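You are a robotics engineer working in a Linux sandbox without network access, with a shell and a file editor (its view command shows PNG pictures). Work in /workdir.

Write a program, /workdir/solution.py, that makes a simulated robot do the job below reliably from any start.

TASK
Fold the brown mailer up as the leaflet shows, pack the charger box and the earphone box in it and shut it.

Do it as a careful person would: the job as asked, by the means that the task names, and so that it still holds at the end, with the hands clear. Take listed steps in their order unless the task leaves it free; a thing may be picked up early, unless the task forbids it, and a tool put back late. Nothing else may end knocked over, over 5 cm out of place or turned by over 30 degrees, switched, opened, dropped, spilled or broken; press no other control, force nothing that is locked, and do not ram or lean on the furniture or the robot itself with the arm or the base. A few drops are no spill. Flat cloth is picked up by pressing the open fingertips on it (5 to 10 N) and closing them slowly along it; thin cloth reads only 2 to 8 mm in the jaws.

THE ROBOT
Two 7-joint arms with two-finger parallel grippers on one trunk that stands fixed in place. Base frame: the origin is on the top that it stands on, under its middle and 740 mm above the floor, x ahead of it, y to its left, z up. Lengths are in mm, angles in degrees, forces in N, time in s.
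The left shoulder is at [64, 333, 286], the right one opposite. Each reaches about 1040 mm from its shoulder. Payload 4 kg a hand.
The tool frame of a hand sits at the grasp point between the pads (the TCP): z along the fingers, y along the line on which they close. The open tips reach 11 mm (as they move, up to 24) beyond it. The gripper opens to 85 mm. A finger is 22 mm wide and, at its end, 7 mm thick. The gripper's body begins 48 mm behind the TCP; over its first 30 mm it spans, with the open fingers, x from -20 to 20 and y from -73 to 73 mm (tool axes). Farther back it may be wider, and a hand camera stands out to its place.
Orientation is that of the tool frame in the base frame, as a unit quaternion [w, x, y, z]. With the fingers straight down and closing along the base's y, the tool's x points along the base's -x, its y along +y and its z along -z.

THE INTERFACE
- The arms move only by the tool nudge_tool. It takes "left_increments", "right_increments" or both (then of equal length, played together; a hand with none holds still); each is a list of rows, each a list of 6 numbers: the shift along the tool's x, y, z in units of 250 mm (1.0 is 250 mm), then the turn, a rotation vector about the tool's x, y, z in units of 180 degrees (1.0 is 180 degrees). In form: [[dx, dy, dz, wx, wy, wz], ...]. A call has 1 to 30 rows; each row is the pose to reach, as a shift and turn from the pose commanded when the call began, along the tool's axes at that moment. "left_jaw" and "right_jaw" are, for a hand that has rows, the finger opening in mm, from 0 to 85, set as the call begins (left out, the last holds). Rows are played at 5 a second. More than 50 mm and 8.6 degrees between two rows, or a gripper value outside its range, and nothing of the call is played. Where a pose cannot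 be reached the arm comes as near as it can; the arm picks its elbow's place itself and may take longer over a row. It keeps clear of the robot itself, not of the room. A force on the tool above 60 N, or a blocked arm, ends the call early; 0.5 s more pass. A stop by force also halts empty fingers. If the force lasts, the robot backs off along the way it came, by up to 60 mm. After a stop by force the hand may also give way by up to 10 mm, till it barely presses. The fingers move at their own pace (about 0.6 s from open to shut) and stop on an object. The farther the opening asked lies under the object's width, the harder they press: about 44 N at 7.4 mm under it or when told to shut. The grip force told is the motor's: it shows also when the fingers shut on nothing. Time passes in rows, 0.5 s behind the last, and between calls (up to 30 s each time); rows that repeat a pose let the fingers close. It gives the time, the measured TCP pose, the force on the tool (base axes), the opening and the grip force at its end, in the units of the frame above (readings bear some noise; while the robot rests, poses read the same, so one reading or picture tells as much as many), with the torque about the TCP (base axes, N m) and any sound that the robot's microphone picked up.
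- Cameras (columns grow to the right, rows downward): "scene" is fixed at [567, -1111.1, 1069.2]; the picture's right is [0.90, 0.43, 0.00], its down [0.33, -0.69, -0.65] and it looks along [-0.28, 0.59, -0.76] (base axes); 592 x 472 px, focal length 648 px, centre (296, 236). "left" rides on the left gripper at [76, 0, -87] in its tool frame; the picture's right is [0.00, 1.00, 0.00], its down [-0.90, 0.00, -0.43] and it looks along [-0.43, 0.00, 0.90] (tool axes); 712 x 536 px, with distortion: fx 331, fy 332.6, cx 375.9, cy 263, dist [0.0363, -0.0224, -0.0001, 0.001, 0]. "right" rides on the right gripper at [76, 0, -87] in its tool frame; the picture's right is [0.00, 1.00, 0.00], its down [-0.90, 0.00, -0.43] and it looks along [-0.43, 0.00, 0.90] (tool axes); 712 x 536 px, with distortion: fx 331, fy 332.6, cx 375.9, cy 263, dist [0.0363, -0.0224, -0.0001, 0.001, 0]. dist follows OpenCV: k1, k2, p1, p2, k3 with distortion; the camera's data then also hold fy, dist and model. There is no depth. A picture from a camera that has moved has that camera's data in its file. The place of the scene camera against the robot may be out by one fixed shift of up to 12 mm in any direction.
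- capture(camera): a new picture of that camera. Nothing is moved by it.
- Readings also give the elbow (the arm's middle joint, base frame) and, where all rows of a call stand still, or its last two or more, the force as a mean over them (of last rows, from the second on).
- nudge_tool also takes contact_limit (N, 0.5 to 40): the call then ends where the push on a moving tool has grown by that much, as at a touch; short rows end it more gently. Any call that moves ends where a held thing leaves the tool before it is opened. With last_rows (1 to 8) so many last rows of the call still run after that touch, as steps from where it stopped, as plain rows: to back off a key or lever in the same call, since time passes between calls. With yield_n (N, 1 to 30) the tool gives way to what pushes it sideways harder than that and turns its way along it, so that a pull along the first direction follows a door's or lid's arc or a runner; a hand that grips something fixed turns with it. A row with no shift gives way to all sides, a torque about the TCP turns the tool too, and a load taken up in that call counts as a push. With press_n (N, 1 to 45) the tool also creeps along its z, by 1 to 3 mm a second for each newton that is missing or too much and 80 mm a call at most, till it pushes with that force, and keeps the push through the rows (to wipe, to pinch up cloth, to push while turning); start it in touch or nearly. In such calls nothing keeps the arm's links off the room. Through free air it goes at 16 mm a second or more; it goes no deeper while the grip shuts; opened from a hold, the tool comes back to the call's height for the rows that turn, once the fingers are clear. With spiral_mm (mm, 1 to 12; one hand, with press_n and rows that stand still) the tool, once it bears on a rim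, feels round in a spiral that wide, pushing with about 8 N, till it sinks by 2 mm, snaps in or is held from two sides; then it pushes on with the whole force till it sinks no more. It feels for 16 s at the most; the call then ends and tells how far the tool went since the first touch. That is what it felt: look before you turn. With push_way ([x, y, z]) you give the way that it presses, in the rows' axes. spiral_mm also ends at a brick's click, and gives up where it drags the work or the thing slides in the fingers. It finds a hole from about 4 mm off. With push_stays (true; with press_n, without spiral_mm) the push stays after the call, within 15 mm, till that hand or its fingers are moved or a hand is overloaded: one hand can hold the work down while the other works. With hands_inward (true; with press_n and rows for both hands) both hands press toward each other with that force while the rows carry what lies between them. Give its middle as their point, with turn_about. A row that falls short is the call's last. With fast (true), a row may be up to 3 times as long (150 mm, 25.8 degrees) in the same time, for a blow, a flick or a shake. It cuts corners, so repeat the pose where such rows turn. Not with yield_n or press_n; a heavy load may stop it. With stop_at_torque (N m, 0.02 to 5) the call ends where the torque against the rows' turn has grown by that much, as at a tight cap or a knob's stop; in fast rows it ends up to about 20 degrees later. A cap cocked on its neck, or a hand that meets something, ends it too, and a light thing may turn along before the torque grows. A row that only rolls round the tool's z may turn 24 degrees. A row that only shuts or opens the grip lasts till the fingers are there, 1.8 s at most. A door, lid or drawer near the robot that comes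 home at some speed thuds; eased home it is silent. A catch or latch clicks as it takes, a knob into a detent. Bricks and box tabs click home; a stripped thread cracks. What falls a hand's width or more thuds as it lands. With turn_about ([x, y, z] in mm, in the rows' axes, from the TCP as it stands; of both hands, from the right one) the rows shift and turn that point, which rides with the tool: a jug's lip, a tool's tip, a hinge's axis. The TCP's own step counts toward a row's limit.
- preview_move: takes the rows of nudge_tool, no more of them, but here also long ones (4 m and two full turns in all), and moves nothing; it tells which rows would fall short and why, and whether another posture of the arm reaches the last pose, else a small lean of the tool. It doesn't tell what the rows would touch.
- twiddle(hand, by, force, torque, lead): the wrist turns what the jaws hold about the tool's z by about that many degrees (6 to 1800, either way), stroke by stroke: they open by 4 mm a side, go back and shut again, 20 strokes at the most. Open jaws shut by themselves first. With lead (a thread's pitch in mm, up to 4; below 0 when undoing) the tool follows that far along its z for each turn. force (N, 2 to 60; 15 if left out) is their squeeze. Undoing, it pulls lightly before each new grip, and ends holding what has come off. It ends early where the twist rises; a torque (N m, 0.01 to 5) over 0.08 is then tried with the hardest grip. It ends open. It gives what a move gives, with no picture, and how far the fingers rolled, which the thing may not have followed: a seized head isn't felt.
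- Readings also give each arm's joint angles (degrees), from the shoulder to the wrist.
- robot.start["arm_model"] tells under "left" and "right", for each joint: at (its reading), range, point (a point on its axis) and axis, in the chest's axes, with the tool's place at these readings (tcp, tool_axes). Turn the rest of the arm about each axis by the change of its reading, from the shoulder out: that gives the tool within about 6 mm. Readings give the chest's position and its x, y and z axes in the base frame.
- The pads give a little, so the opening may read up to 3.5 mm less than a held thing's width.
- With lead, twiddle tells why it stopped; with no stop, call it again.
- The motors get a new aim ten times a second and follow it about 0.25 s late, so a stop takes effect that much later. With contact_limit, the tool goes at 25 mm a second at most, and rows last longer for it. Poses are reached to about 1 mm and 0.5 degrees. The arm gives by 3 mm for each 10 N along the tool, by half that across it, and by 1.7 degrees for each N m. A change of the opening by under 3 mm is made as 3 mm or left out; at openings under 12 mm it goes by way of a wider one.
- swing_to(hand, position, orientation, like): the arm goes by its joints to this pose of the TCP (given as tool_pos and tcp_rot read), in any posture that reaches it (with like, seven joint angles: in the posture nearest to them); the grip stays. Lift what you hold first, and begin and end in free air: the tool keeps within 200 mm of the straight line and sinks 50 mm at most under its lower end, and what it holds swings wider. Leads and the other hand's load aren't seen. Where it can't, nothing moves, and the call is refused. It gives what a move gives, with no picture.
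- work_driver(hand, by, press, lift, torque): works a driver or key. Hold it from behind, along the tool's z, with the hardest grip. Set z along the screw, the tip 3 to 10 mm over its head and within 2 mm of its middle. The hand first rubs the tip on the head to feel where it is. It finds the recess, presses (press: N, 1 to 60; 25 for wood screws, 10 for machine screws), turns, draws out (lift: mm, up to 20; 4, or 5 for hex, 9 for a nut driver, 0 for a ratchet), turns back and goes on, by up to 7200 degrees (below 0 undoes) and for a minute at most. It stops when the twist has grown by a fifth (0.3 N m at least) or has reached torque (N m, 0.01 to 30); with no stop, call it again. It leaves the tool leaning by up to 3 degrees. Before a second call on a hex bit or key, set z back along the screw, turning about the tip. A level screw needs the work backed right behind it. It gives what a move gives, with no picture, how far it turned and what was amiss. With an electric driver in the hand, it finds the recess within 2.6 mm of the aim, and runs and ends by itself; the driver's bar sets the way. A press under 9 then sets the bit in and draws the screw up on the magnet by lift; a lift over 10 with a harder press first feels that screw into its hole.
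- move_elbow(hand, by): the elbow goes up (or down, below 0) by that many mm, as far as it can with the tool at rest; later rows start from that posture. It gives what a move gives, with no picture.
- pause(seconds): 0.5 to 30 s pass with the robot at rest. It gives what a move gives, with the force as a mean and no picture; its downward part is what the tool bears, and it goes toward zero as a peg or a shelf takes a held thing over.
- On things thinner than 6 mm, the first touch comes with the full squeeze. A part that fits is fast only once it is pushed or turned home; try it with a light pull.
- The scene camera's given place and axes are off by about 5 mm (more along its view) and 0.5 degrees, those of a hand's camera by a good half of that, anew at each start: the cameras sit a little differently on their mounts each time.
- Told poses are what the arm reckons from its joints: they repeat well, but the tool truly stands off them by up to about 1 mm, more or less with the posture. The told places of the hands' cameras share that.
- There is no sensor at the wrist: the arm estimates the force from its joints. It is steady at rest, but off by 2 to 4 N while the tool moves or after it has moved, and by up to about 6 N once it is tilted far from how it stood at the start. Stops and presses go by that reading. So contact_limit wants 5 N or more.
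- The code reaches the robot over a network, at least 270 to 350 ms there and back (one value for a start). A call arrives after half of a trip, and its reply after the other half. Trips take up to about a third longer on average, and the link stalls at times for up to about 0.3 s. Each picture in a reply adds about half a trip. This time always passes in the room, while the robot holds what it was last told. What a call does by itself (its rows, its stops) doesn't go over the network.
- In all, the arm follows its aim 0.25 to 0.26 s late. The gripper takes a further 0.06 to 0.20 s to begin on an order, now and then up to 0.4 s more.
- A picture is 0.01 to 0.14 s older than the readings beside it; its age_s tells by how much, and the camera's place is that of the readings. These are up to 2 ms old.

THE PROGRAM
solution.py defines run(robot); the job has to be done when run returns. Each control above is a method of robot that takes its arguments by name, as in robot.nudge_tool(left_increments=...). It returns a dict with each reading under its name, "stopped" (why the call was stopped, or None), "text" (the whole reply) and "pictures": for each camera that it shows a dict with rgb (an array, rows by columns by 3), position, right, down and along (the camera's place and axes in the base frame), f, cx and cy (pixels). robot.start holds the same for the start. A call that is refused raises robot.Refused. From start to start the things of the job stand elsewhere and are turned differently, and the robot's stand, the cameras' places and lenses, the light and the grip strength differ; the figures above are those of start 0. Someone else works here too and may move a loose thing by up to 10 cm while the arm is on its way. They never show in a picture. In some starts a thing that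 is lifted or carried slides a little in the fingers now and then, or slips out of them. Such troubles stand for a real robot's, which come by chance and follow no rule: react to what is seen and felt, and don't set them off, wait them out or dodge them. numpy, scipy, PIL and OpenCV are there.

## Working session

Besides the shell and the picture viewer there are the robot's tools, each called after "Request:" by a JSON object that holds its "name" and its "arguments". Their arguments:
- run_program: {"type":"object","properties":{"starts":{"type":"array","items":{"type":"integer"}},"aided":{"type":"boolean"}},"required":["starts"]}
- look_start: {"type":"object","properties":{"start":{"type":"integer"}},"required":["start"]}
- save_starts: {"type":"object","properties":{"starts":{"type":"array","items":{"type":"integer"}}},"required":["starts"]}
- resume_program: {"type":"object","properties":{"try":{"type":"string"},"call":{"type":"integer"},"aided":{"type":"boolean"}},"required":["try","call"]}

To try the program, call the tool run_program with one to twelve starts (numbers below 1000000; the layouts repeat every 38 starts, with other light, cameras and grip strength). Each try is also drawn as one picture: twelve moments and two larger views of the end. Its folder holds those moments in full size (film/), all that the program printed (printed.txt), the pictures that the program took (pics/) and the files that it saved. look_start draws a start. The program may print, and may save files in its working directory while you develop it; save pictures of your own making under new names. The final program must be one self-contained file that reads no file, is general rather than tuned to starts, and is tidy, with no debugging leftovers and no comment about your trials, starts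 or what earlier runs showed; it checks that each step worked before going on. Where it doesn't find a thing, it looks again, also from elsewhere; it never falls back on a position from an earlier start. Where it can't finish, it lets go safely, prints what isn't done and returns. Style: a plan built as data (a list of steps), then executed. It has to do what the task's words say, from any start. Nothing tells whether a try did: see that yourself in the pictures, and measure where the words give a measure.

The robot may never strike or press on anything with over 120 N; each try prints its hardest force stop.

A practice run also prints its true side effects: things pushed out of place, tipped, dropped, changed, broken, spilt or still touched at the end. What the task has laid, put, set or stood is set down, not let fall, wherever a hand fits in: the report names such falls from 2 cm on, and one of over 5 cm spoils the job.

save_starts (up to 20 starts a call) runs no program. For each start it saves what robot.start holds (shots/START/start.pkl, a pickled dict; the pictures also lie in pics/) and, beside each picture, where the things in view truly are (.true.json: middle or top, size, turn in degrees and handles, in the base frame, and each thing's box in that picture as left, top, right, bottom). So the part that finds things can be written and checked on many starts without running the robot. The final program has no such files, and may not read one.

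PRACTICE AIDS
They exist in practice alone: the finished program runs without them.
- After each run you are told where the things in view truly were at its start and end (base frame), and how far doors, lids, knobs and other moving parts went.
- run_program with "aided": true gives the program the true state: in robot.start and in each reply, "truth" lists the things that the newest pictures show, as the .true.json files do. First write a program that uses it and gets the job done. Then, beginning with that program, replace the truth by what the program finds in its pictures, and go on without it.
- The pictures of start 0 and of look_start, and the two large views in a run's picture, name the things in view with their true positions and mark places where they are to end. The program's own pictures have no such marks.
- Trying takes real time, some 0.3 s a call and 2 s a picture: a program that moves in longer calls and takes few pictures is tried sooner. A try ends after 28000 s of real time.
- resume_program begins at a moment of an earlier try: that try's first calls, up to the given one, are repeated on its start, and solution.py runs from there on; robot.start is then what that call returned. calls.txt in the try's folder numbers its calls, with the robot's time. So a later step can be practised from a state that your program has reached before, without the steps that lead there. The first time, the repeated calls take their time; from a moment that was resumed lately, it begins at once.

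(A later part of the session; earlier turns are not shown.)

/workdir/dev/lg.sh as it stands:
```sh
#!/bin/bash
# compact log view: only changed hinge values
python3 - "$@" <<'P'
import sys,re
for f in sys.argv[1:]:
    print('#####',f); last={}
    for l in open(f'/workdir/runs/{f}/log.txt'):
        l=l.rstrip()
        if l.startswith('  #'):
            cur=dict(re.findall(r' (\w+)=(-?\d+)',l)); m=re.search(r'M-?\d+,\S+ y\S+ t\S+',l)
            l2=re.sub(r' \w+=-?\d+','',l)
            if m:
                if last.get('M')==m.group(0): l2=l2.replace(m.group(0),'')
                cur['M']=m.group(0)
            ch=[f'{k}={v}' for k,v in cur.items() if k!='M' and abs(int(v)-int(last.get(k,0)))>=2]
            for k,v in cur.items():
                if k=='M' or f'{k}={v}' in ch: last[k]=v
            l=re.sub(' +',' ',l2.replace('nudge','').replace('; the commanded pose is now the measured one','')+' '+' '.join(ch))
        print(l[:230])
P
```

```bash
cd /workdir; dev/lg.sh 051_start171 | cut -c1-220 | grep -v "   box \|at call" | sed -n 1,400p | awk '/== front wall/,0' | tail -n +1 | head -190
```

```text
== front wall
   parks charger box right [  0.   0.   5. 180. -12.   0.  74.] [ 240.  280. -180.]
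 #21 76s R11 g74.0 l[0 1 0] r[0 1 0] 
 #22 81s R16 g74.0 l[0 1 0] r[0 1 0] 
 #23 82s move_ l[0 1 0] r[1 0 0] right hand out of reach, approached as far as the arm can: row 1 
   found charger box [ 229.4 -580.2  107.8] err [-0.6 -0.2 -0.2] z,tilt [10.  0.] in mailer [-326.1  -45.1]
 #25 86s R8 g74.0 l[0 1 0] r[1 0 1] 
 #26 88s R1 g52.0 l[0 1 0] r[1 0 0] 
 #27 90s R5 g52.0 l[0 1 0] r[0 0 -1] 
 #28 93s L6 g85.2 l[0 1 1] r[0 0 -2] lag[-1.8 1.2 -0.3] 
 #29 96s L6 g85.2 l[-1 1 0] r[0 0 -2] lag[1.7 0.1 0.8] 
   SWING left [-37.9  -2.8   0.  119.9   4.2  63.   -4.3] -> [-32.7  -1.7   8.  118.8  -0.1  62.9   0.6] [0.3 0.  0. ] 99.9 None
 #31 103s R9 g52.0 l[-1 1 1] r[0 0 -1] 
 #32 107s R12 g52.0 l[-1 1 1] r[0 0 -1] lag[ 2.6 -0.5 1.4] 
   in hand [-0.1  0.1  1.   0.1 -0.2  0.1  0. ] [0.7 0.4 0.7 0.6 0.6 0.8 0. ] 0.89
   held err [ 0.4 -0.5 -0.4] tilt 0.0
 #34 110s R6 g52.0 l[-1 1 1] r[0 0 0] 
 #35 112s R1 g74.4 l[-1 0 1] r[0 0 0] 
 #36 113s R3 g74.4 l[-1 1 1] r[2 1 0] 
 room 8.8 right hold [30.  25.   1.2 60.   8.  13.9 44. ] way [  32.  -140.     1.4  -90.    20.     0.     0. ]
 #37 116s R11 g74.4 l[-1 0 0] r[1 1 -1] lag[ 0.5 -0.1 -1.9] 
 #38 118s R3 g74.4 l[-1 1 1] r[0 0 -2] 
 #39 122s L13 g43.9 l[0 1 1] r[0 0 -2] 
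 #40 127s L21 g43.9 l[-1 1 2] r[0 0 -2] 
 #41 128s L2 g43.9 l[0 1 2] r[0 0 -2] lag[-2.4 -0.4 0.5] 
 #42 130s move_ l[0 2 0] r[0 0 -2] left hand out of reach, approached as far as the arm can: row 1 
 #43 132s L5 g43.9 l[-2 1 1] r[0 0 -2] 
 #44 134s L6 g45.6 l[-3 4 18] r[0 0 -2] lag[ 0.9 1.9 -10. ] 
 #45 136s L3 g48.0 l[-3 6 31] r[0 0 -2] lag[ 0.2 4.4 -17.8] 
 #46 137s L1 g47.2 l[-3 6 35] r[0 0 -2] lag[ -0.1 5.1 -20.7] 
 #47 140s R5 g0.0 l[-3 6 35] r[1 0 0] 
   see [48, 49, 50] 0.1s 0.79 n236 lead99 err [0.3 0.8 0.4]
 work
 #51 143s R3 g0.0 l[-3 7 35] r[1 1 1] 
 #52 145s R6 g0.0 l[-3 7 35] r[3 0 0] 
 #53 149s R17 g0.0 l[-3 6 35] r[2 0 -1] lag[ 8.3 0.1 -0.7] F=5
   edge beyond 8.3 [-8.3 -0.1  0.7]
 #54 151s R4 g0.0 l[-3 6 35] r[1 0 0] 
 #55 153s R7 g0.0 l[-3 6 35] r[8 -2 0] lag[-3.1 -0.6 -0.1] 
 #56 158s R18 g0.0 l[-3 6 35] r[7 0 8] M202,-252,2 y88 t0 lag[-2.4 -0.5 -3.7] F=140 Lfe=-10 Rfe=-10
   short 4.4
 #57 159s R1 g0.0 l[-3 6 35] r[9 0 10] lag[-2.9 -0.4 -4.7] F=144 Lfe=-19 Rfe=-19
   short 1.1
 #58 160s R1 g0.0 l[-3 7 35] r[9 0 9] lag[-2.4 -0.3 -4.2] Lfe=-25 Rfe=-25
   short -0.7
 #59 173s pause l[-3 6 35] r[8 0 7] F=146 Lfe=-27 Rfe=-27
 #60 176s R12 g0.0 l[-3 6 35] r[2 0 -2] F=87 Lfe=-13 Rfe=-13
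 #61 178s R5 g0.0 l[-3 6 35] r[2 1 0] M202,-253,2 y88 t0 
   view right [ 279.5 -252.7  145.9   -0.    30.     0.2    0. ]
   see [62, 63] 0.4s 0.76 n321 lead51 err [-0.2  0.5 -0.7]
== flap
   drag left [  0.  -56.5  26.  180.    0.    0.   34. ] [ 200. -240.  180.]
 #64 181s L6 g43.9 l[0 0 0] r[2 0 0] M202,-252,2 y88 t0 stopped in row 4 (left hand): the held thing left the tool 
 #65 183s L3 g43.9 l[0 1 2] r[2 0 0] 
 #66 186s R12 g0.0 l[0 2 2] r[0 1 -1] 
 #67 191s L18 g34.1 l[0 1 1] r[0 1 -1] 
 #68 192s L5 g34.1 l[-1 0 1] r[0 1 -1] lag[-0.6 -1. 0.8] 
 #69 194s L1 g2.9 l[-1 0 1] r[0 1 -1] M202,-252,2 y87 t0 F=90
 #70 198s L16 g2.9 l[0 -1 2] r[0 1 -1] M201,-240,2 y180 t0 
   see [71, 72] 0.1s 0.79 n165 lead99 err [-0.7 -0.5 -0.6]
 room 28.2 right hold [-30. 145.   3. 270.  -0. -30.  44.] way [-35.  305.9   1.4  90.  -20.    0.    0. ]
 #73 201s L1 g34.1 l[0 0 2] r[0 1 -1] F=87
 #74 203s L6 g34.1 l[0 1 2] r[0 1 -1] 
 #75 207s L15 g43.9 l[-1 1 2] r[0 1 -1] lag[-1.2 -0.9 0.7] 
 #76 209s move_ l[0 1 0] r[0 2 -1] left hand out of reach, approached as far as the arm can: row 1 
 #77 211s L5 g43.9 l[-1 2 3] r[0 1 -1] 
 #78 213s L6 g44.9 l[-1 4 15] r[0 1 -1] M201,-242,2 y180 t0 lag[ -0.6 1.9 -11.1] 
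 #79 214s L3 g46.4 l[-1 5 23] r[0 1 -1] lag[ -1.2 4.4 -19.3] 
 #80 216s L3 g47.6 l[-2 7 32] r[0 1 -1] lag[ -1.7 7. -27. ] 
 #81 219s R9 g0.0 l[-2 7 31] r[1 1 0] 
 #82 221s move_ l[-2 7 32] r[1 0 0] right hand out of reach, approached as far as the arm can: row 1 
   see [83, 84, 85] 0.1s 0.75 n259 lead99 err [ 0.4 -0.5 -0.2]
 work
 #86 225s R3 g0.0 l[-2 6 32] r[2 0 0] 
 #87 227s R6 g0.0 l[-2 6 31] r[1 -2 1] lag[ 0.8 1.1 -0.2] 
 #88 232s R17 g0.0 l[-2 6 32] r[0 -9 0] T=38
   edge beyond 0.4 [-0.6  0.4  0.3]
 #89 234s R4 g0.0 l[-2 7 32] r[1 1 0] lag[ 0.6 -4.2 0.9] T=14
 #90 236s R6 g0.0 l[-2 6 32] r[1 -4 0] lag[-0.4 2.4 -0.7] 
 #91 240s R18 g0.0 l[-2 6 32] r[3 -3 1] lag[-0.4 1.5 -0.4] T=105
   short 1.6
 #92 241s R1 g0.0 l[-2 6 32] r[3 -2 0] lag[-0.4 1.4 -0.3] T=107
   short -0.2
 #93 244s R12 g0.0 l[-2 6 32] r[1 0 0] T=56
 #94 247s R7 g0.0 l[-2 6 32] r[2 0 -1] 
   view right [ 182.  -512.4  132.4  -59.7   -0.1  -29.5    0. ]
   see [95, 96] 0.5s 0.78 n312 lead42 err [-0.1 -0.3 -0.2]
== lid
   drag left [  0.  -56.5  26.    0.  -24.   -0.   34. ] [ 280. -480.  -90.]
 #97 250s L6 g43.9 l[-1 1 2] r[1 0 0] M200,-240,2 y180 t0 stopped in row 4 (left hand): the held thing left the tool 
 #98 252s L3 g43.9 l[0 1 1] r[1 0 0] 
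 #99 257s L20 g34.1 l[0 2 0] r[1 0 0] 
 #100 261s L18 g34.1 l[-1 1 1] r[1 0 0] 
 #101 263s move_ l[0 1 1] r[2 0 0] left hand out of reach, approached as far as the arm can: row 1 
 #102 265s L5 g34.1 l[0 0 0] r[1 0 0] 
 #103 267s L1 g2.9 l[0 0 0] r[1 0 0] M201,-243,2 y180 t0 F=89
 #104 269s R5 g0.0 l[1 0 0] r[2 0 -1] 
 #105 275s L30 g2.9 l[-2 1 2] r[1 0 -1] M280,-482,2 y-90 t0 
   see [106, 107] 0.1s 0.71 n242 lead99 err [-0.5 -0.6 -0.1]
 room 29.0 right hold [-168.     0.     0.9  360.   -14.     0.    62. ] way [-50. 228.  26.   0.  12.  -0.   0.]
 #108 278s L1 g34.1 l[-2 1 2] r[1 0 -1] M282,-481,12 y-90 t12 B=-2 F=86
 #109 280s L6 g34.1 l[-1 1 0] r[1 0 -1] M277,-469,27 y-92 t25 F=73
 #110 283s L6 g62.0 l[-1 2 1] r[1 0 -1] M592,-514,-684 y-97 t175 
 #111 284s L5 g62.0 l[0 1 0] r[1 0 -1] 
 #112 286s L6 g62.4 l[-1 3 7] r[1 0 -1] lag[-0.2 0.9 -3.8] 
 #113 288s L3 g64.4 l[-1 3 16] r[1 0 -1] lag[ -1.1 3.4 -11.8] 
 #114 290s L3 g65.7 l[-1 4 27] r[1 0 -1] lag[ -2.2 5.9 -20.2] 
 #115 291s L3 g67.2 l[-2 4 33] r[1 0 -1] lag[ -2.9 8. -26.6] 
 #116 295s R9 g34.1 l[-2 4 33] r[0 1 0] lag[0.8 2.1 0.9] 
   see [117, 118, 119] 0.2s 0.05 n269 lead99 err [-312.5   32.4    6.9]
HALT the mailer has been moved
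 #120 298s L7 g62.0 l[-1 2 1] r[0 1 0] stopped in row 4 (left hand): the held thing left the tool 
 #121 300s L4 g62.0 l[0 0 2] r[0 1 0] 
 #122 304s L13 g62.0 l[0 0 0] r[0 1 0] 
   view left [ 341.3 -344.7  244.8 -179.9   -0.4   29.9   62. ]
   see [123, 124] 0.2s 0.06 n360 lead99 err [-312.5   32.4    6.9]
 #125 310s L20 g62.0 l[-1 2 2] r[0 1 0] 
 #126 312s L9 g62.0 l[0 1 0] r[0 1 0] 
 #127 314s move_ l[0 2 0] r[0 1 0] left hand out of reach, approached as far as the arm can: row 1 
   view left [ 325.2 -348.2  247.3   29.8    0.3   30.2   62. ]
   see [123, 124, 128] 0.2s 0.05 n561 lead99 err [-312.5   32.4    6.9]
 #129 319s L17 g62.0 l[0 1 1] r[0 1 0] 
   view left [ 333.  -337.7  240.6  -90.     0.3   30.    62. ]
   see [123, 124, 128, 130] 0.2s 0.04 n761 lead99 err [-312.5   32.4    6.9]
HALT the mailer wasn't found where it should be
   view left [ 333.  -337.7  240.6  -90.     0.3   30.    62. ]
   see [131, 132] 0.2s 0.02 n344 lead99 err [-312.5   32.4    6.9]
 #133 326s L17 g62.0 l[-1 1 2] r[0 1 0] 
   view left [ 325.3 -347.5  246.9   30.2   -0.3   29.9   62. ]
   see [131, 132, 134] 0.2s 0.04 n561 lead99 err [-312.5   32.4    6.9]
 #135 332s L20 g62.0 l[-1 1 1] r[0 1 0] 
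 #136 334s L9 g62.0 l[-1 0 1] r[0 1 0] 
   view left [ 341.2 -345.   245.  -180.4   -0.    29.8   62. ]
   see [131, 132, 134, 137] 0.3s 0.03 n772 lead99 err [-312.5   32.4    6.9]
HALT the mailer wasn't found where it should be
   view left [ 341.2 -345.   245.  -180.4   -0.    29.8   62. ]
   see [138, 139] 0.2s 0.05 n363 lead99 err [-312.5   32.4    6.9]
 #140 341s L20 g62.0 l[-1 1 1] r[0 1 0] 
 #141 344s L9 g62.0 l[-1 3 1] r[0 1 0] 
   view left [ 325.5 -348.6  247.1   30.2    0.1   29.9   62. ]
   see [138, 139, 142] 0.2s 0.05 n562 lead99 err [-312.5   32.4    6.9]
 #143 349s L17 g62.0 l[0 1 1] r[0 1 0] 
   view left [ 332.2 -336.8  241.3  -90.3   -0.1   30.2   62. ]
   see [138, 139, 142, 144] 0.3s 0.05 n777 lead99 err [-312.5   32.4    6.9]
HALT the mailer wasn't found where it should be
   view left [ 332.2 -336.8  241.3  -90.3   -0.1   30.2   62. ]
   see [145, 146] 0.2s 0.03 n355 lead99 err [-312.5   32.4    6.9]
 #147 356s L17 g62.0 l[-1 0 2] r[0 1 0] lag[-0.5 0.9 1.3] 
   view left [ 326.1 -349.   245.7   30.1    0.3   30.2   62. ]
   see [145, 146, 148] 0.2s 0.04 n562 lead99 err [-312.5   32.4    6.9]
 #149 362s L20 g62.0 l[-1 0 1] r[0 1 0] 
 #150 365s L9 g62.0 l[-2 1 0] r[0 1 0] 
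   view left [ 341.  -343.8  245.3 -180.2    0.1   29.8   62. ]
   see [145, 146, 148, 151] 0.3s 0.05 n783 lead99 err [-312.5   32.4    6.9]
HALT the mailer wasn't found where it should be
   view left [ 341.  -343.8  245.3 -180.2    0.1   29.8   62. ]
   see [152, 153] 0.2s 0.05 n363 lead99 err [-312.5   32.4    6.9]
 #154 372s L20 g62.0 l[-1 0 1] r[0 1 0] 
 #155 374s L9 g62.0 l[-1 3 1] r[0 1 0] 
   view left [ 326.  -347.8  246.3   30.5   -0.4   30.    62. ]
   see [152, 153, 156] 0.2s 0.05 n563 lead99 err [-312.5   32.4    6.9]
 #157 379s L17 g62.0 l[-1 1 1] r[0 1 0] 
   view left [ 333.4 -337.4  241.5  -90.     0.    29.8   62. ]
   see [152, 153, 156, 158] 0.2s 0.05 n777 lead99 err [-312.5   32.4    6.9]
HALT the mailer wasn't found where it should be
   view left [ 333.4 -337.4  241.5  -90.     0.    29.8   62. ]
   see [159, 160] 0.2s 0.03 n354 lead99 err [-312.5   32.4    6.9]
 #161 386s L17 g62.0 l[0 2 0] r[0 1 0] 
   view left [ 325.  -347.8  245.9   30.3    0.    30.1   62. ]
   see [159, 160, 162] 0.2s 0.04 n560 lead99 err [-312.5   32.4    6.9]
 #163 392s L20 g62.0 l[-1 0 1] r[0 1 0] 
 #164 394s L9 g62.0 l[0 0 1] r[0 1 0] 
   view left [ 341.  -345.4  245.6 -180.6    0.    30.2   62. ]
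   see [159, 160, 162, 165] 0.3s 0.03 n770 lead99 err [-312.5   32.4    6.9]
HALT the mailer wasn't found where it should be
   view left [ 341.  -345.4  245.6 -180.6    0.    30.2   62. ]
   see [166, 167] 0.2s 0.05 n363 lead99 err [-312.5   32.4    6.9]
 #168 402s L20 g62.0 l[-1 1 0] r[0 1 0] 
 #169 404s L9 g62.0 l[-1 1 0] r[0 1 0] 
   view left [ 326.1 -347.9  247.1   30.2    0.1   29.7   62. ]
   see [166, 167, 170] 0.2s 0.05 n563 lead99 err [-312.5   32.4    6.9]
 #171 410s L17 g62.0 l[0 1 0] r[0 1 0] 
   view left [ 332.3 -337.3  240.6  -90.2    0.    30.    62. ]
   see [166, 167, 170, 172] 0.3s 0.04 n765 lead99 err [-312.5   32.4    6.9]
HALT the mailer wasn't found where it should be
   view left [ 332.3 -337.3  240.6  -90.2    0.    30.    62. ]
   see [173, 174] 0.2s 0.03 n351 lead99 err [-312.5   32.4    6.9]
 #175 416s L17 g62.0 l[0 1 0] r[0 1 0] 
   view left [ 326.7 -347.9  246.6   30.3   -0.3   30.3   62. ]
   see [173, 174, 176] 0.2s 0.04 n562 lead99 err [-312.5   32.4    6.9]
```

View /workdir/runs/051_start171/film.png

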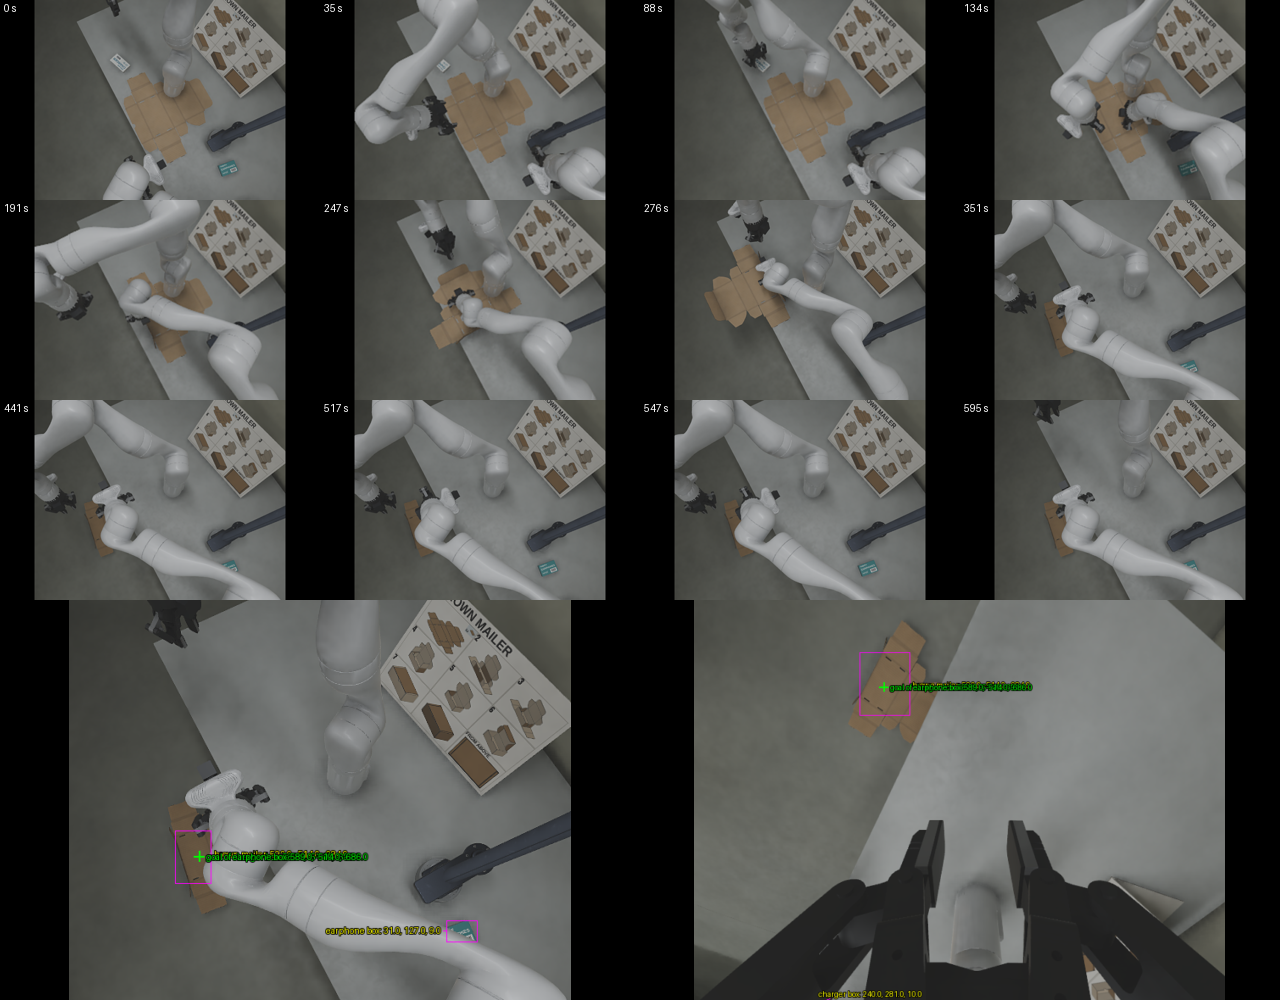

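```bash
cd /workdir; dev/lg.sh 051_start155 | cut -c1-330 | grep -v "   box \|at call" | awk '/== front wall/,0' | head -75
```

```text
== front wall
   parks earphone box left [  0.   0.   5. 180. -36.   0.  74.] [  80.  600. -180.]
 #27 95s L20 g74.2 l[-2 -1 2] r[0 0 0] 
 #28 96s move_ l[-1 -1 2] r[0 0 0] left hand out of reach, approached as far as the arm can: row 1 
   found earphone box [177.  336.  144.3] err [-2.   1.   0.3] z,tilt [9. 0.] in mailer [309.2  23.5]
 #30 99s L8 g74.2 l[-1 -1 2] r[0 0 0] 
 #31 101s L1 g48.6 l[-1 -1 2] r[0 0 0] 
 #32 103s L5 g48.6 l[-2 0 0] r[0 0 0] 
 #33 105s L3 g48.6 l[-3 -1 0] r[0 0 0] 
 #34 106s move_ l[-2 -1 0] r[0 0 0] left hand out of reach, approached as far as the arm can: row 1 
 #35 108s L6 g48.6 l[-2 -2 0] r[1 0 0] 
 #36 110s move_ l[-2 -1 1] r[1 0 0] left hand out of reach, approached as far as the arm can: row 1 
   in hand [-2.7 -0.   0.7  0.1 -0.5  0.1  0. ] [1.6 0.6 0.6 0.8 0.5 0.8 0. ] 0.89
   held err [-2.3 -0.6  0.1] tilt 1.0
 #38 113s L7 g48.6 l[-2 -1 2] r[1 0 0] 
 #39 114s L1 g74.9 l[-2 -1 2] r[1 0 0] 
 #40 116s L3 g74.9 l[-2 -1 0] r[1 0 0] 
   parks charger box right [ 0.  0.  5.  0. 36.  0. 74.] [  80. -600. -180.]
 #41 122s R18 g74.2 l[-2 -1 1] r[2 0 0] 
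   found charger box [ 260.5 -348.1   64.4] err [ 8.5 11.9  0.4] z,tilt [10.  0.] in mailer [-374.3 -121.8]
 #43 126s R9 g73.9 l[-2 -1 1] r[0 0 2] 
 #44 128s R1 g51.8 l[-2 -1 1] r[0 0 1] 
 #45 129s R5 g51.8 l[-2 -1 1] r[3 -1 0] 
 #46 133s R12 g51.8 l[-2 -1 1] r[2 0 1] 
 #47 136s R10 g51.8 l[-2 -1 1] r[1 0 1] 
 #48 139s R14 g51.8 l[-2 -1 1] r[0 -1 0] 
 #49 141s move_ l[-2 -1 1] r[0 0 0] right hand out of reach, approached as far as the arm can: row 1 
   in hand [14.5 -0.  -0.  -0.1 -0.3  0.1  0. ] [2.3 0.9 0.7 0.8 0.4 0.8 0. ] 0.78
   held err [ 0.7 -0.3 -0. ] tilt 0.0
 #51 144s R7 g51.8 l[-2 -1 0] r[0 -1 2] 
 #52 146s R1 g73.9 l[-2 -1 0] r[0 0 1] 
 #53 147s R3 g73.9 l[-2 -1 0] r[2 0 0] 
 room 9.2 left hold [60.  25.   1.2 60.   8.  13.9 44. ] way [  32.  -140.     1.4  -90.   -20.    -0.     0. ]
 #54 151s R13 g44.2 l[-2 -1 0] r[0 0 0] 
 #55 154s R11 g44.2 l[-2 -1 0] r[0 0 0] lag[ 1.4 -0.9 0.5] 
 #56 156s R6 g44.2 l[-2 -1 0] r[0 -1 0] lag[-1.3 -0.1 -1.3] 
 #57 158s move_ l[-2 -1 0] r[1 0 1] right hand out of reach, approached as far as the arm can: row 1 
 #58 162s R16 g44.2 l[-2 -1 0] r[0 0 1] 
 #59 164s move_ l[-2 -1 0] r[1 -1 0] right hand out of reach, approached as far as the arm can: row 1 
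 #60 166s R5 g44.2 l[-2 -1 0] r[0 -1 1] 
 #61 168s R6 g45.1 l[-2 -1 0] r[0 -2 24] lag[ 0.3 -3.1 -10.7] 
 #62 170s R2 g45.4 l[-2 -1 0] r[0 -3 30] lag[ 0. -4.2 -14.4] 
 #63 172s L6 g0.0 l[-2 0 0] r[0 -2 31] 
 #64 175s L9 g0.0 l[-2 0 1] r[0 -2 31] 
   see [65, 66, 67] 0.1s 0.72 n258 lead99 err [-0.9  1.  -0.1]
 work
 #68 178s L3 g0.0 l[-1 0 2] r[0 -3 31] 
 #69 180s L6 g0.0 l[-2 1 1] r[0 0 3] stopped in row 5 (left hand): the arm was blocked (arm near the other arm) 
 #70 182s L7 g0.0 l[-1 0 1] r[0 0 3] 
HALT stopped in row 5 (left hand): the arm was blocked (arm near the other arm); the commanded pose is now the measured one
 #71 185s R6 g44.2 l[-1 0 1] r[0 -1 0] lag[ 0.3 -3. -15.4] 
 #72 188s R10 g44.2 l[-1 0 1] r[0 0 0] lag[ -0.5 -2.5 -13.9] 
   view right [201.3  41.4 157.  210.1 -29.7  -0.6  44. ]
   see [73, 74] 0.4s 0.81 n207 lead60 err [-0.9  0.8 -0. ]
   shove [90. 30.  0.]
 #75 194s R20 g44.2 l[5 -4 2] r[-6 5 0] right hand out of reach, approached as far as the arm can: row 13 (row 13: the arm would meet the other arm; short by 6.0 mm and 5.0 degrees) 
 #76 195s R12 g44.5 l[5 -4 1] r[-6 5 0] right hand out of reach, approached as far as the arm can: row 1 (row 1: the arm would meet the other arm; short by 10.0 mm and 6.0 degrees) 
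 #77 196s R12 g44.5 l[5 -4 1] r[-6 5 0] right hand out of reach, approached as far as the arm can: row 1 (row 1: the arm would meet the other arm; short by 10.0 mm and 6.0 degrees) 
 #78 197s R12 g44.5 l[5 -4 1] r[-6 5 0] right hand out of reach, approached as far as the arm can: row 1 (row 1: the arm would meet the other arm; short by 10.0 mm and 6.0 degrees) 
 #79 198s R12 g44.5 l[5 -4 1] r[-6 5 0] right hand out of reach, approached as far as the arm can: row 1 (row 1: the arm would meet the other arm; short by 10.0 mm and 6.0 degrees) 
HALT the right hand didn't get through: the right hand couldn't reach that far
 #80 201s R9 g44.2 l[-1 0 3] r[0 0 0] lag[-4.1 1.5 1.1] 
   view right [209.3  18.4 144.4 179.5 -30.    0.7  44. ]
   see [81, 82] 0.4s 0.82 n201 lead60 err [-0.3  1.  -0. ]
   shove [90. 30.  0.]
 #83 206s R20 g43.5 l[4 0 3] r[-5 0 0] right hand out of reach, approached as far as the arm can: row 10 (row 10: the arm would meet the other arm; short by 12.0 mm and 8.0 degrees) 
 #84 207s R12 g43.5 l[4 0 2] r[-5 0 0] right hand out of reach, approached as far as the arm can: row 1 (row 1: the arm would meet the other arm; short by 7.0 mm and 5.0 degrees) 
 #85 208s R12 g43.5 l[4 0 2] r[-5 0 0] right hand out of reach, approached as far as the arm can: row 1 (row 1: the arm would meet the other arm; short by 7.0 mm and 5.0 degrees) 
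 #86 209s R12 g43.5 l[4 0 2] r[-5 0 0] right hand out of reach, approached as far as the arm can: row 1 (row 1: the arm would meet the other arm; short by 7.0 mm and 5.0 degrees) 
 #87 210s R12 g43.5 l[4 0 2] r[-5 0 0] right hand out of reach, approached as far as the arm can: row 1 (row 1: the arm would meet the other arm; short by 7.0 mm and 5.0 degrees) 
HALT the right hand didn't get through: the right hand couldn't reach that far
 #88 214s R10 g44.2 l[0 0 0] r[1 -1 0] lag[-3. -0.8 -0.1] 
   view right [208.8  20.9 145.6 179.9 -30.2   0.1  44. ]
   see [89, 90] 0.4s 0.81 n203 lead61 err [-0.2  1.  -0. ]
   shove [90. 30.  0.]
```

```bash
cd /workdir; dev/lg.sh 051_start153 | cut -c1-250 | grep -v "   box \|at call" | awk '/== earphone box/,0' | head -60; grep "parks" runs/051_start153/log.txt
```

```text
== earphone box
 room [ -79.6  -88.1  -72.6  -79.6  -88.1  -72.6  -91.3  -74.7 -110.6 -121.5 -105.2 -140. ]
HALT the earphone box couldn't be taken where it lay
   view right [ 346.4 -283.9  102.3  180.    21.4   21.     0. ]
   see [406, 407] 0.1s 0.76 n263 lead99 err [ 1.4 -0.4 -0.4] Rfe 83/89
 room [ -79.8  -88.4  -72.8  -79.8  -88.4  -72.8  -91.3  -74.7 -110.6 -121.5 -105.2 -140. ]
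HALT the earphone box couldn't be taken where it lay
   view right [ 346.4 -283.9  102.3  180.    21.4   21.     0. ]
   see [408, 409] 0.1s 0.76 n264 lead99 err [ 1.7 -0.4 -0.4] Rfe 83/89
 room [ -80.   -88.5  -72.9  -80.   -88.5  -72.9  -91.3  -74.7 -110.6 -121.5 -105.2 -140. ]
HALT the earphone box couldn't be taken where it lay
   view right [ 346.4 -283.9  102.3  180.    21.4   21.     0. ]
   see [410, 411] 0.1s 0.74 n276 lead99 err [ 2.2 -0.4 -0.4] Rfe 83/89
 room [ -80.3  -88.8  -73.2  -80.3  -88.8  -73.2  -91.3  -74.7 -110.6 -121.5 -105.2 -140. ]
HALT the earphone box couldn't be taken where it lay
   view right [ 346.4 -283.9  102.3  180.    21.4   21.     0. ]
   see [412, 413] 0.1s 0.74 n275 lead99 err [ 2.3 -0.4 -0.4] Rfe 83/89
 room [ -80.3  -88.8  -73.2  -80.3  -88.8  -73.2  -91.3  -74.7 -110.6 -121.5 -105.2 -140. ]
HALT the earphone box couldn't be taken where it lay
   view right [ 346.4 -283.9  102.3  180.    21.4   21.     0. ]
   see [414, 415] 0.1s 0.74 n277 lead99 err [ 2.3 -0.4 -0.4] Rfe 83/89
 room [ -80.2  -88.8  -73.2  -80.2  -88.8  -73.2  -91.3  -74.7 -110.6 -121.5 -105.2 -140. ]
HALT the earphone box couldn't be taken where it lay
   view right [ 346.4 -283.9  102.3  180.    21.4   21.     0. ]
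   see [416, 417] 0.1s 0.75 n277 lead99 err [ 2.3 -0.4 -0.4] Rfe 83/89
 room [ -80.2  -88.8  -73.2  -80.2  -88.8  -73.2  -91.3  -74.7 -110.6 -121.5 -105.2 -140. ]
HALT the earphone box couldn't be taken where it lay
   view right [ 346.4 -283.9  102.3  180.    21.4   21.     0. ]
   see [418, 419] 0.1s 0.74 n276 lead99 err [ 2.3 -0.4 -0.4] Rfe 83/89
 room [ -80.2  -88.7  -73.2  -80.2  -88.7  -73.2  -91.3  -74.7 -110.6 -121.5 -105.2 -140. ]
HALT the earphone box couldn't be taken where it lay
   view right [ 346.4 -283.9  102.3  180.    21.4   21.     0. ]
   see [420, 421] 0.1s 0.75 n277 lead99 err [ 2.3 -0.4 -0.4] Rfe 83/89
 room [ -80.2  -88.7  -73.1  -80.2  -88.7  -73.1  -91.3  -74.7 -110.6 -121.5 -105.2 -140. ]
HALT the earphone box couldn't be taken where it lay
   view right [ 346.4 -283.9  102.3  180.    21.4   21.     0. ]
   see [422, 423] 0.1s 0.75 n278 lead99 err [ 2.3 -0.4 -0.4] Rfe 83/89
 room [ -80.2  -88.8  -73.2  -80.2  -88.8  -73.2  -91.3  -74.7 -110.6 -121.5 -105.2 -140. ]
HALT the earphone box couldn't be taken where it lay
   view right [ 346.4 -283.9  102.3  180.    21.4   21.     0. ]
   see [424, 425] 0.1s 0.75 n278 lead99 err [ 2.1 -0.4 -0.4] Rfe 83/89
 #426 937s R12 g0.0 l[1 0 1] r[-1 0 0] 
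 #427 940s R11 g0.0 l[1 0 1] r[0 -1 -1] 
   SWING right [-58.8  -2.4   0.  119.4   2.2  63.   77.6] -> [-57.6  -1.5   2.6 118.5   0.1  63.   80.1] [-0.1  0.1 -0.1] 943.0 None
END {'mailer': array([ 272., -317.,   90.]), 'folds': {'floor': 0.0, 'front wall': 89.7, 'back wall': 89.6, 'lid': -1.2, 'flap': 43.9, 'left front ear': 89.5, 'left back ear': 89.5, 'left wing': 92.4, 'left outer wall': 89.6, 'lef
   parks charger box right [  0.   0.   5. 180. -12.   0.  74.] [  80. -680.    0.]
   parks charger box right [  0.   0.   5. 180. -12.   0.  74.] [  80. -680.    0.]
```

```bash
cd /workdir; dev/lg.sh 051_start166 | cut -c1-250 | grep -v "   box \|at call" | awk '/== charger box/,0' | head -120
```

```text
== charger box
 #378 910s R1 g34.0 l[2 0 -1] r[2 2 0] 
 #379 912s R6 g34.0 l[2 0 -1] r[-1 2 1] 
 room [-287.  -285.6 -289.2 -336.  -340.7 -330.6   30.    29.    28.    30.    29.    28. ]
 #380 919s R21 g73.9 l[2 0 -1] r[0 2 0] 
   found charger box [ 239.9 -678.4   -0.3] err [-2.1  0.6 -0.3] z,tilt [10.  0.] in mailer [-360.   40.]
 #382 922s R8 g73.9 l[2 0 -2] r[0 2 0] 
 #383 925s R1 g52.1 l[2 0 -2] r[1 3 2] 
 #384 927s R5 g52.1 l[2 0 -2] r[1 1 -2] 
 #385 929s R5 g52.1 l[2 0 -2] r[0 0 -1] 
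 #386 934s R22 g52.1 l[2 0 -2] r[3 2 0] 
 #387 935s R1 g52.1 l[2 0 -2] r[1 2 0] 
   in hand [ 1.   1.7  1.1  0.2 -0.3  0.4  0. ] [0.9 0.5 0.6 0.6 0.4 0.8 0. ] 0.91
   held err [ 0.9 -1.9  0.1] tilt 0.0
   see [388, 389] 0.1s 0.70 n278 lead99 err [0.8 0.2 0.8]
 work
 #390 939s R5 g52.1 l[2 0 -2] r[2 1 1] 
 #391 942s R14 g52.1 l[2 0 -2] r[4 1 3] lag[-1.5 0.3 -0.6] 
 #392 944s R1 g60.5 l[2 0 -2] r[2 0 0] lag[-1.5 0.3 -0.6] 
 #393 946s R3 g60.5 l[2 0 -2] r[1 0 0] 
 #394 950s R16 g0.0 l[2 0 -2] r[2 2 0] 
 #395 952s R7 g0.0 l[2 0 -2] r[0 2 0] 
 #396 957s R20 g0.0 l[2 0 -2] r[1 1 0] 
 #397 959s R6 g0.0 l[2 0 -2] r[1 1 0] 
 #398 962s move_ l[2 0 -2] r[2 1 1] right hand out of reach, approached as far as the arm can: row 1 
   view right [ 355.4 -284.4  102.2  180.    21.1   21.     0. ]
   see [399, 400] 0.1s 0.77 n257 lead99 err [0.5 1.2 0.4] Rfe 83/89
   truly [49.  6.] [13.  0.]
   packed charger box [ 48.   -4.3 -90.4] 0.66
== earphone box
 room [-293.5 -294.9 -292.2 -299.1 -301.1 -296.9   30.    29.    28.    30.    29.    28. ]
 #401 965s L5 g0.0 l[3 -1 -1] r[2 1 1] lag[ 0.2 0.7 -1.6] 
 #402 970s R21 g74.3 l[3 -1 -1] r[2 1 1] 
 #403 973s R8 g74.3 l[3 -1 -1] r[1 2 0] 
 #404 976s R10 g74.3 l[3 -1 -1] r[1 1 0] 
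   SWING right [-65.8  -1.9   0.  135.2 -11.9  42.8 -15. ] -> [-55.5  -1.2  11.3 134.5 -14.6  43.1 -11.8] [0.  0.3 0.3] 979.1 None
 #406 983s R13 g74.3 l[3 -1 -2] r[0 1 0] lag[ 1.5 -0.1 0.7] 
 #407 984s move_ l[3 -1 -1] r[0 2 0] right hand out of reach, approached as far as the arm can: row 1 
   found earphone box [  76.1 -679.4   -0.2] err [-1.9  0.6 -0.2] z,tilt [9. 0.] in mailer [-361.  204.]
 #409 987s R8 g74.3 l[3 -1 -2] r[0 1 0] 
 #410 989s R1 g49.1 l[3 -1 -1] r[-1 3 0] 
 #411 991s R5 g49.6 l[3 -1 -1] r[1 0 -1] 
 #412 995s R13 g49.1 l[3 -1 -1] r[0 1 0] 
 #413 999s R15 g49.1 l[3 -1 -1] r[0 1 0] 
   in hand [-1.7  0.6  1.9  0.1  1.5  0.2  0. ] [1.5 0.6 0.9 0.8 0.6 0.9 0. ] 0.78
   held err [ 1.1 -0.7  2.7] tilt 0.0
   see [414, 415] 0.1s 0.68 n339 lead99 err [ 0.3 -0.2  0.7]
 work
 #416 1002s R5 g49.1 l[3 -1 -1] r[1 3 1] 
 #417 1006s R14 g49.1 l[3 -1 -1] r[3 0 8] M278,-319,2 y90 t0 lag[-2.3 0.1 -2.1] 
 #418 1007s R1 g58.4 l[3 -2 -1] r[1 1 0] M277,-319,2 y90 t0 lag[-2.1 0.3 -2.1] 
 #419 1009s R3 g58.4 l[3 -1 -1] r[2 1 0] 
 #420 1011s R7 g58.4 l[3 -1 -1] r[1 2 0] 
 #421 1016s R20 g58.4 l[3 -2 -1] r[1 0 0] 
 #422 1017s R1 g58.4 l[3 -2 -1] r[2 0 -1] 
 #423 1019s move_ l[3 -2 -1] r[1 2 0] right hand out of reach, approached as far as the arm can: row 1 
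   view right [ 366.3 -270.8  171.6  149.6   21.2   21.    58. ]
   see [424, 425] 0.1s 0.78 n434 lead99 err [0.9 0.1 0.4] Rfe 83/89
   truly [-26.  -1.] [12.  0.]
   packed earphone box [-24.   -3.8 -90.4] 0.86
== shut
   drag right [  0.  -56.5  26.    0.   24.    0.   34. ] [ 240. -200.   30.]
 #426 1024s R9 g34.4 l[3 -2 -1] r[1 2 0] 
 #427 1026s R5 g34.4 l[3 -2 -1] r[1 1 0] 
 #428 1028s R1 g3.1 l[3 -2 -1] r[1 0 0] M277,-319,2 y91 t0 
 #429 1031s R11 g2.7 l[3 -1 -1] r[2 0 0] M239,-201,2 y30 t0 
   see [430, 431] 0.1s 0.71 n242 lead99 err [ 2.2 -0.9 -0.9] Rfe 83/89
 room 26.5 right hold [50.  69.6 42.  90.  32.9 19.   0. ] way [ 40.   57.4 193.8   0.    0.    8.   60. ]
 #432 1034s R1 g34.0 l[3 -2 -1] r[0 1 0] M239,-200,2 y30 t0 
 #433 1036s R6 g34.0 l[3 -2 -2] r[2 0 0] 
 #434 1040s L18 g0.0 l[2 -1 -1] r[2 0 0] lag[ 0.9 -1.2 1. ] 
 #435 1042s L6 g0.0 l[0 0 -2] r[2 0 0] M240,-202,2 y29 t0 
 #436 1046s R14 g60.1 l[0 0 -2] r[1 1 1] 
   see [437, 438, 439] 0.1s 0.72 n388 lead99 err [0.1 0.1 0.7] Rw 81/91 Rbe 84/89
 work
 #440 1050s R3 g60.1 l[0 0 -2] r[2 4 2] 
 #441 1055s R21 g61.1 l[0 1 -2] r[1 0 3] M238,-200,2 y29 t0 lag[-0.3 2.3 -0.1] B=91 Lid=55 T=117
 #442 1059s R13 g65.1 l[0 0 -2] r[0 -2 21] M255,-229,2 y29 t0 lag[ 0.8 -0.7 -6.4] Lid=79 T=102
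   short 6.1
 #443 1060s R1 g71.2 l[0 0 -2] r[-1 3 19] M256,-229,2 y29 t0 lag[ 1.4 -1.9 -5.9] Lid=83 T=96
   short -0.5
 #444 1076s pause l[0 0 -2] r[-1 0 20] 
 #445 1078s R12 g59.2 l[0 0 -2] r[2 0 0] stopped in row 3 (right hand): the held thing left the tool Lid=80
 #446 1080s R10 g59.2 l[0 0 -2] r[2 1 0] 
 #447 1082s R3 g59.2 l[0 0 -2] r[0 0 0] 
   view right [ 282.4 -248.2  228.7   29.9   14.9   -0.2   60. ]
   see [448, 449] 4.0s 0.76 n473 lead46 err [ 1.  -0.5  0.4] Rw 81/91 T 87/97 Rfe 83/89 Rbe 84/89
 #450 1090s L6 g0.0 l[3 -1 -1] r[0 0 0] 
 #451 1094s L15 g0.0 l[4 -1 -1] r[0 0 0] 
END {'mailer': array([ 256., -229.,   29.]), 'folds': {'floor': 0.0, 'front wall': 89.6, 'back wall': 91.2, 'lid': 80.8, 'flap': 97.6, 'left front ear': 89.5, 'left back ear': 89.5, 'left wing': 90.3, 'left outer wall': 89.6, 'lef
```

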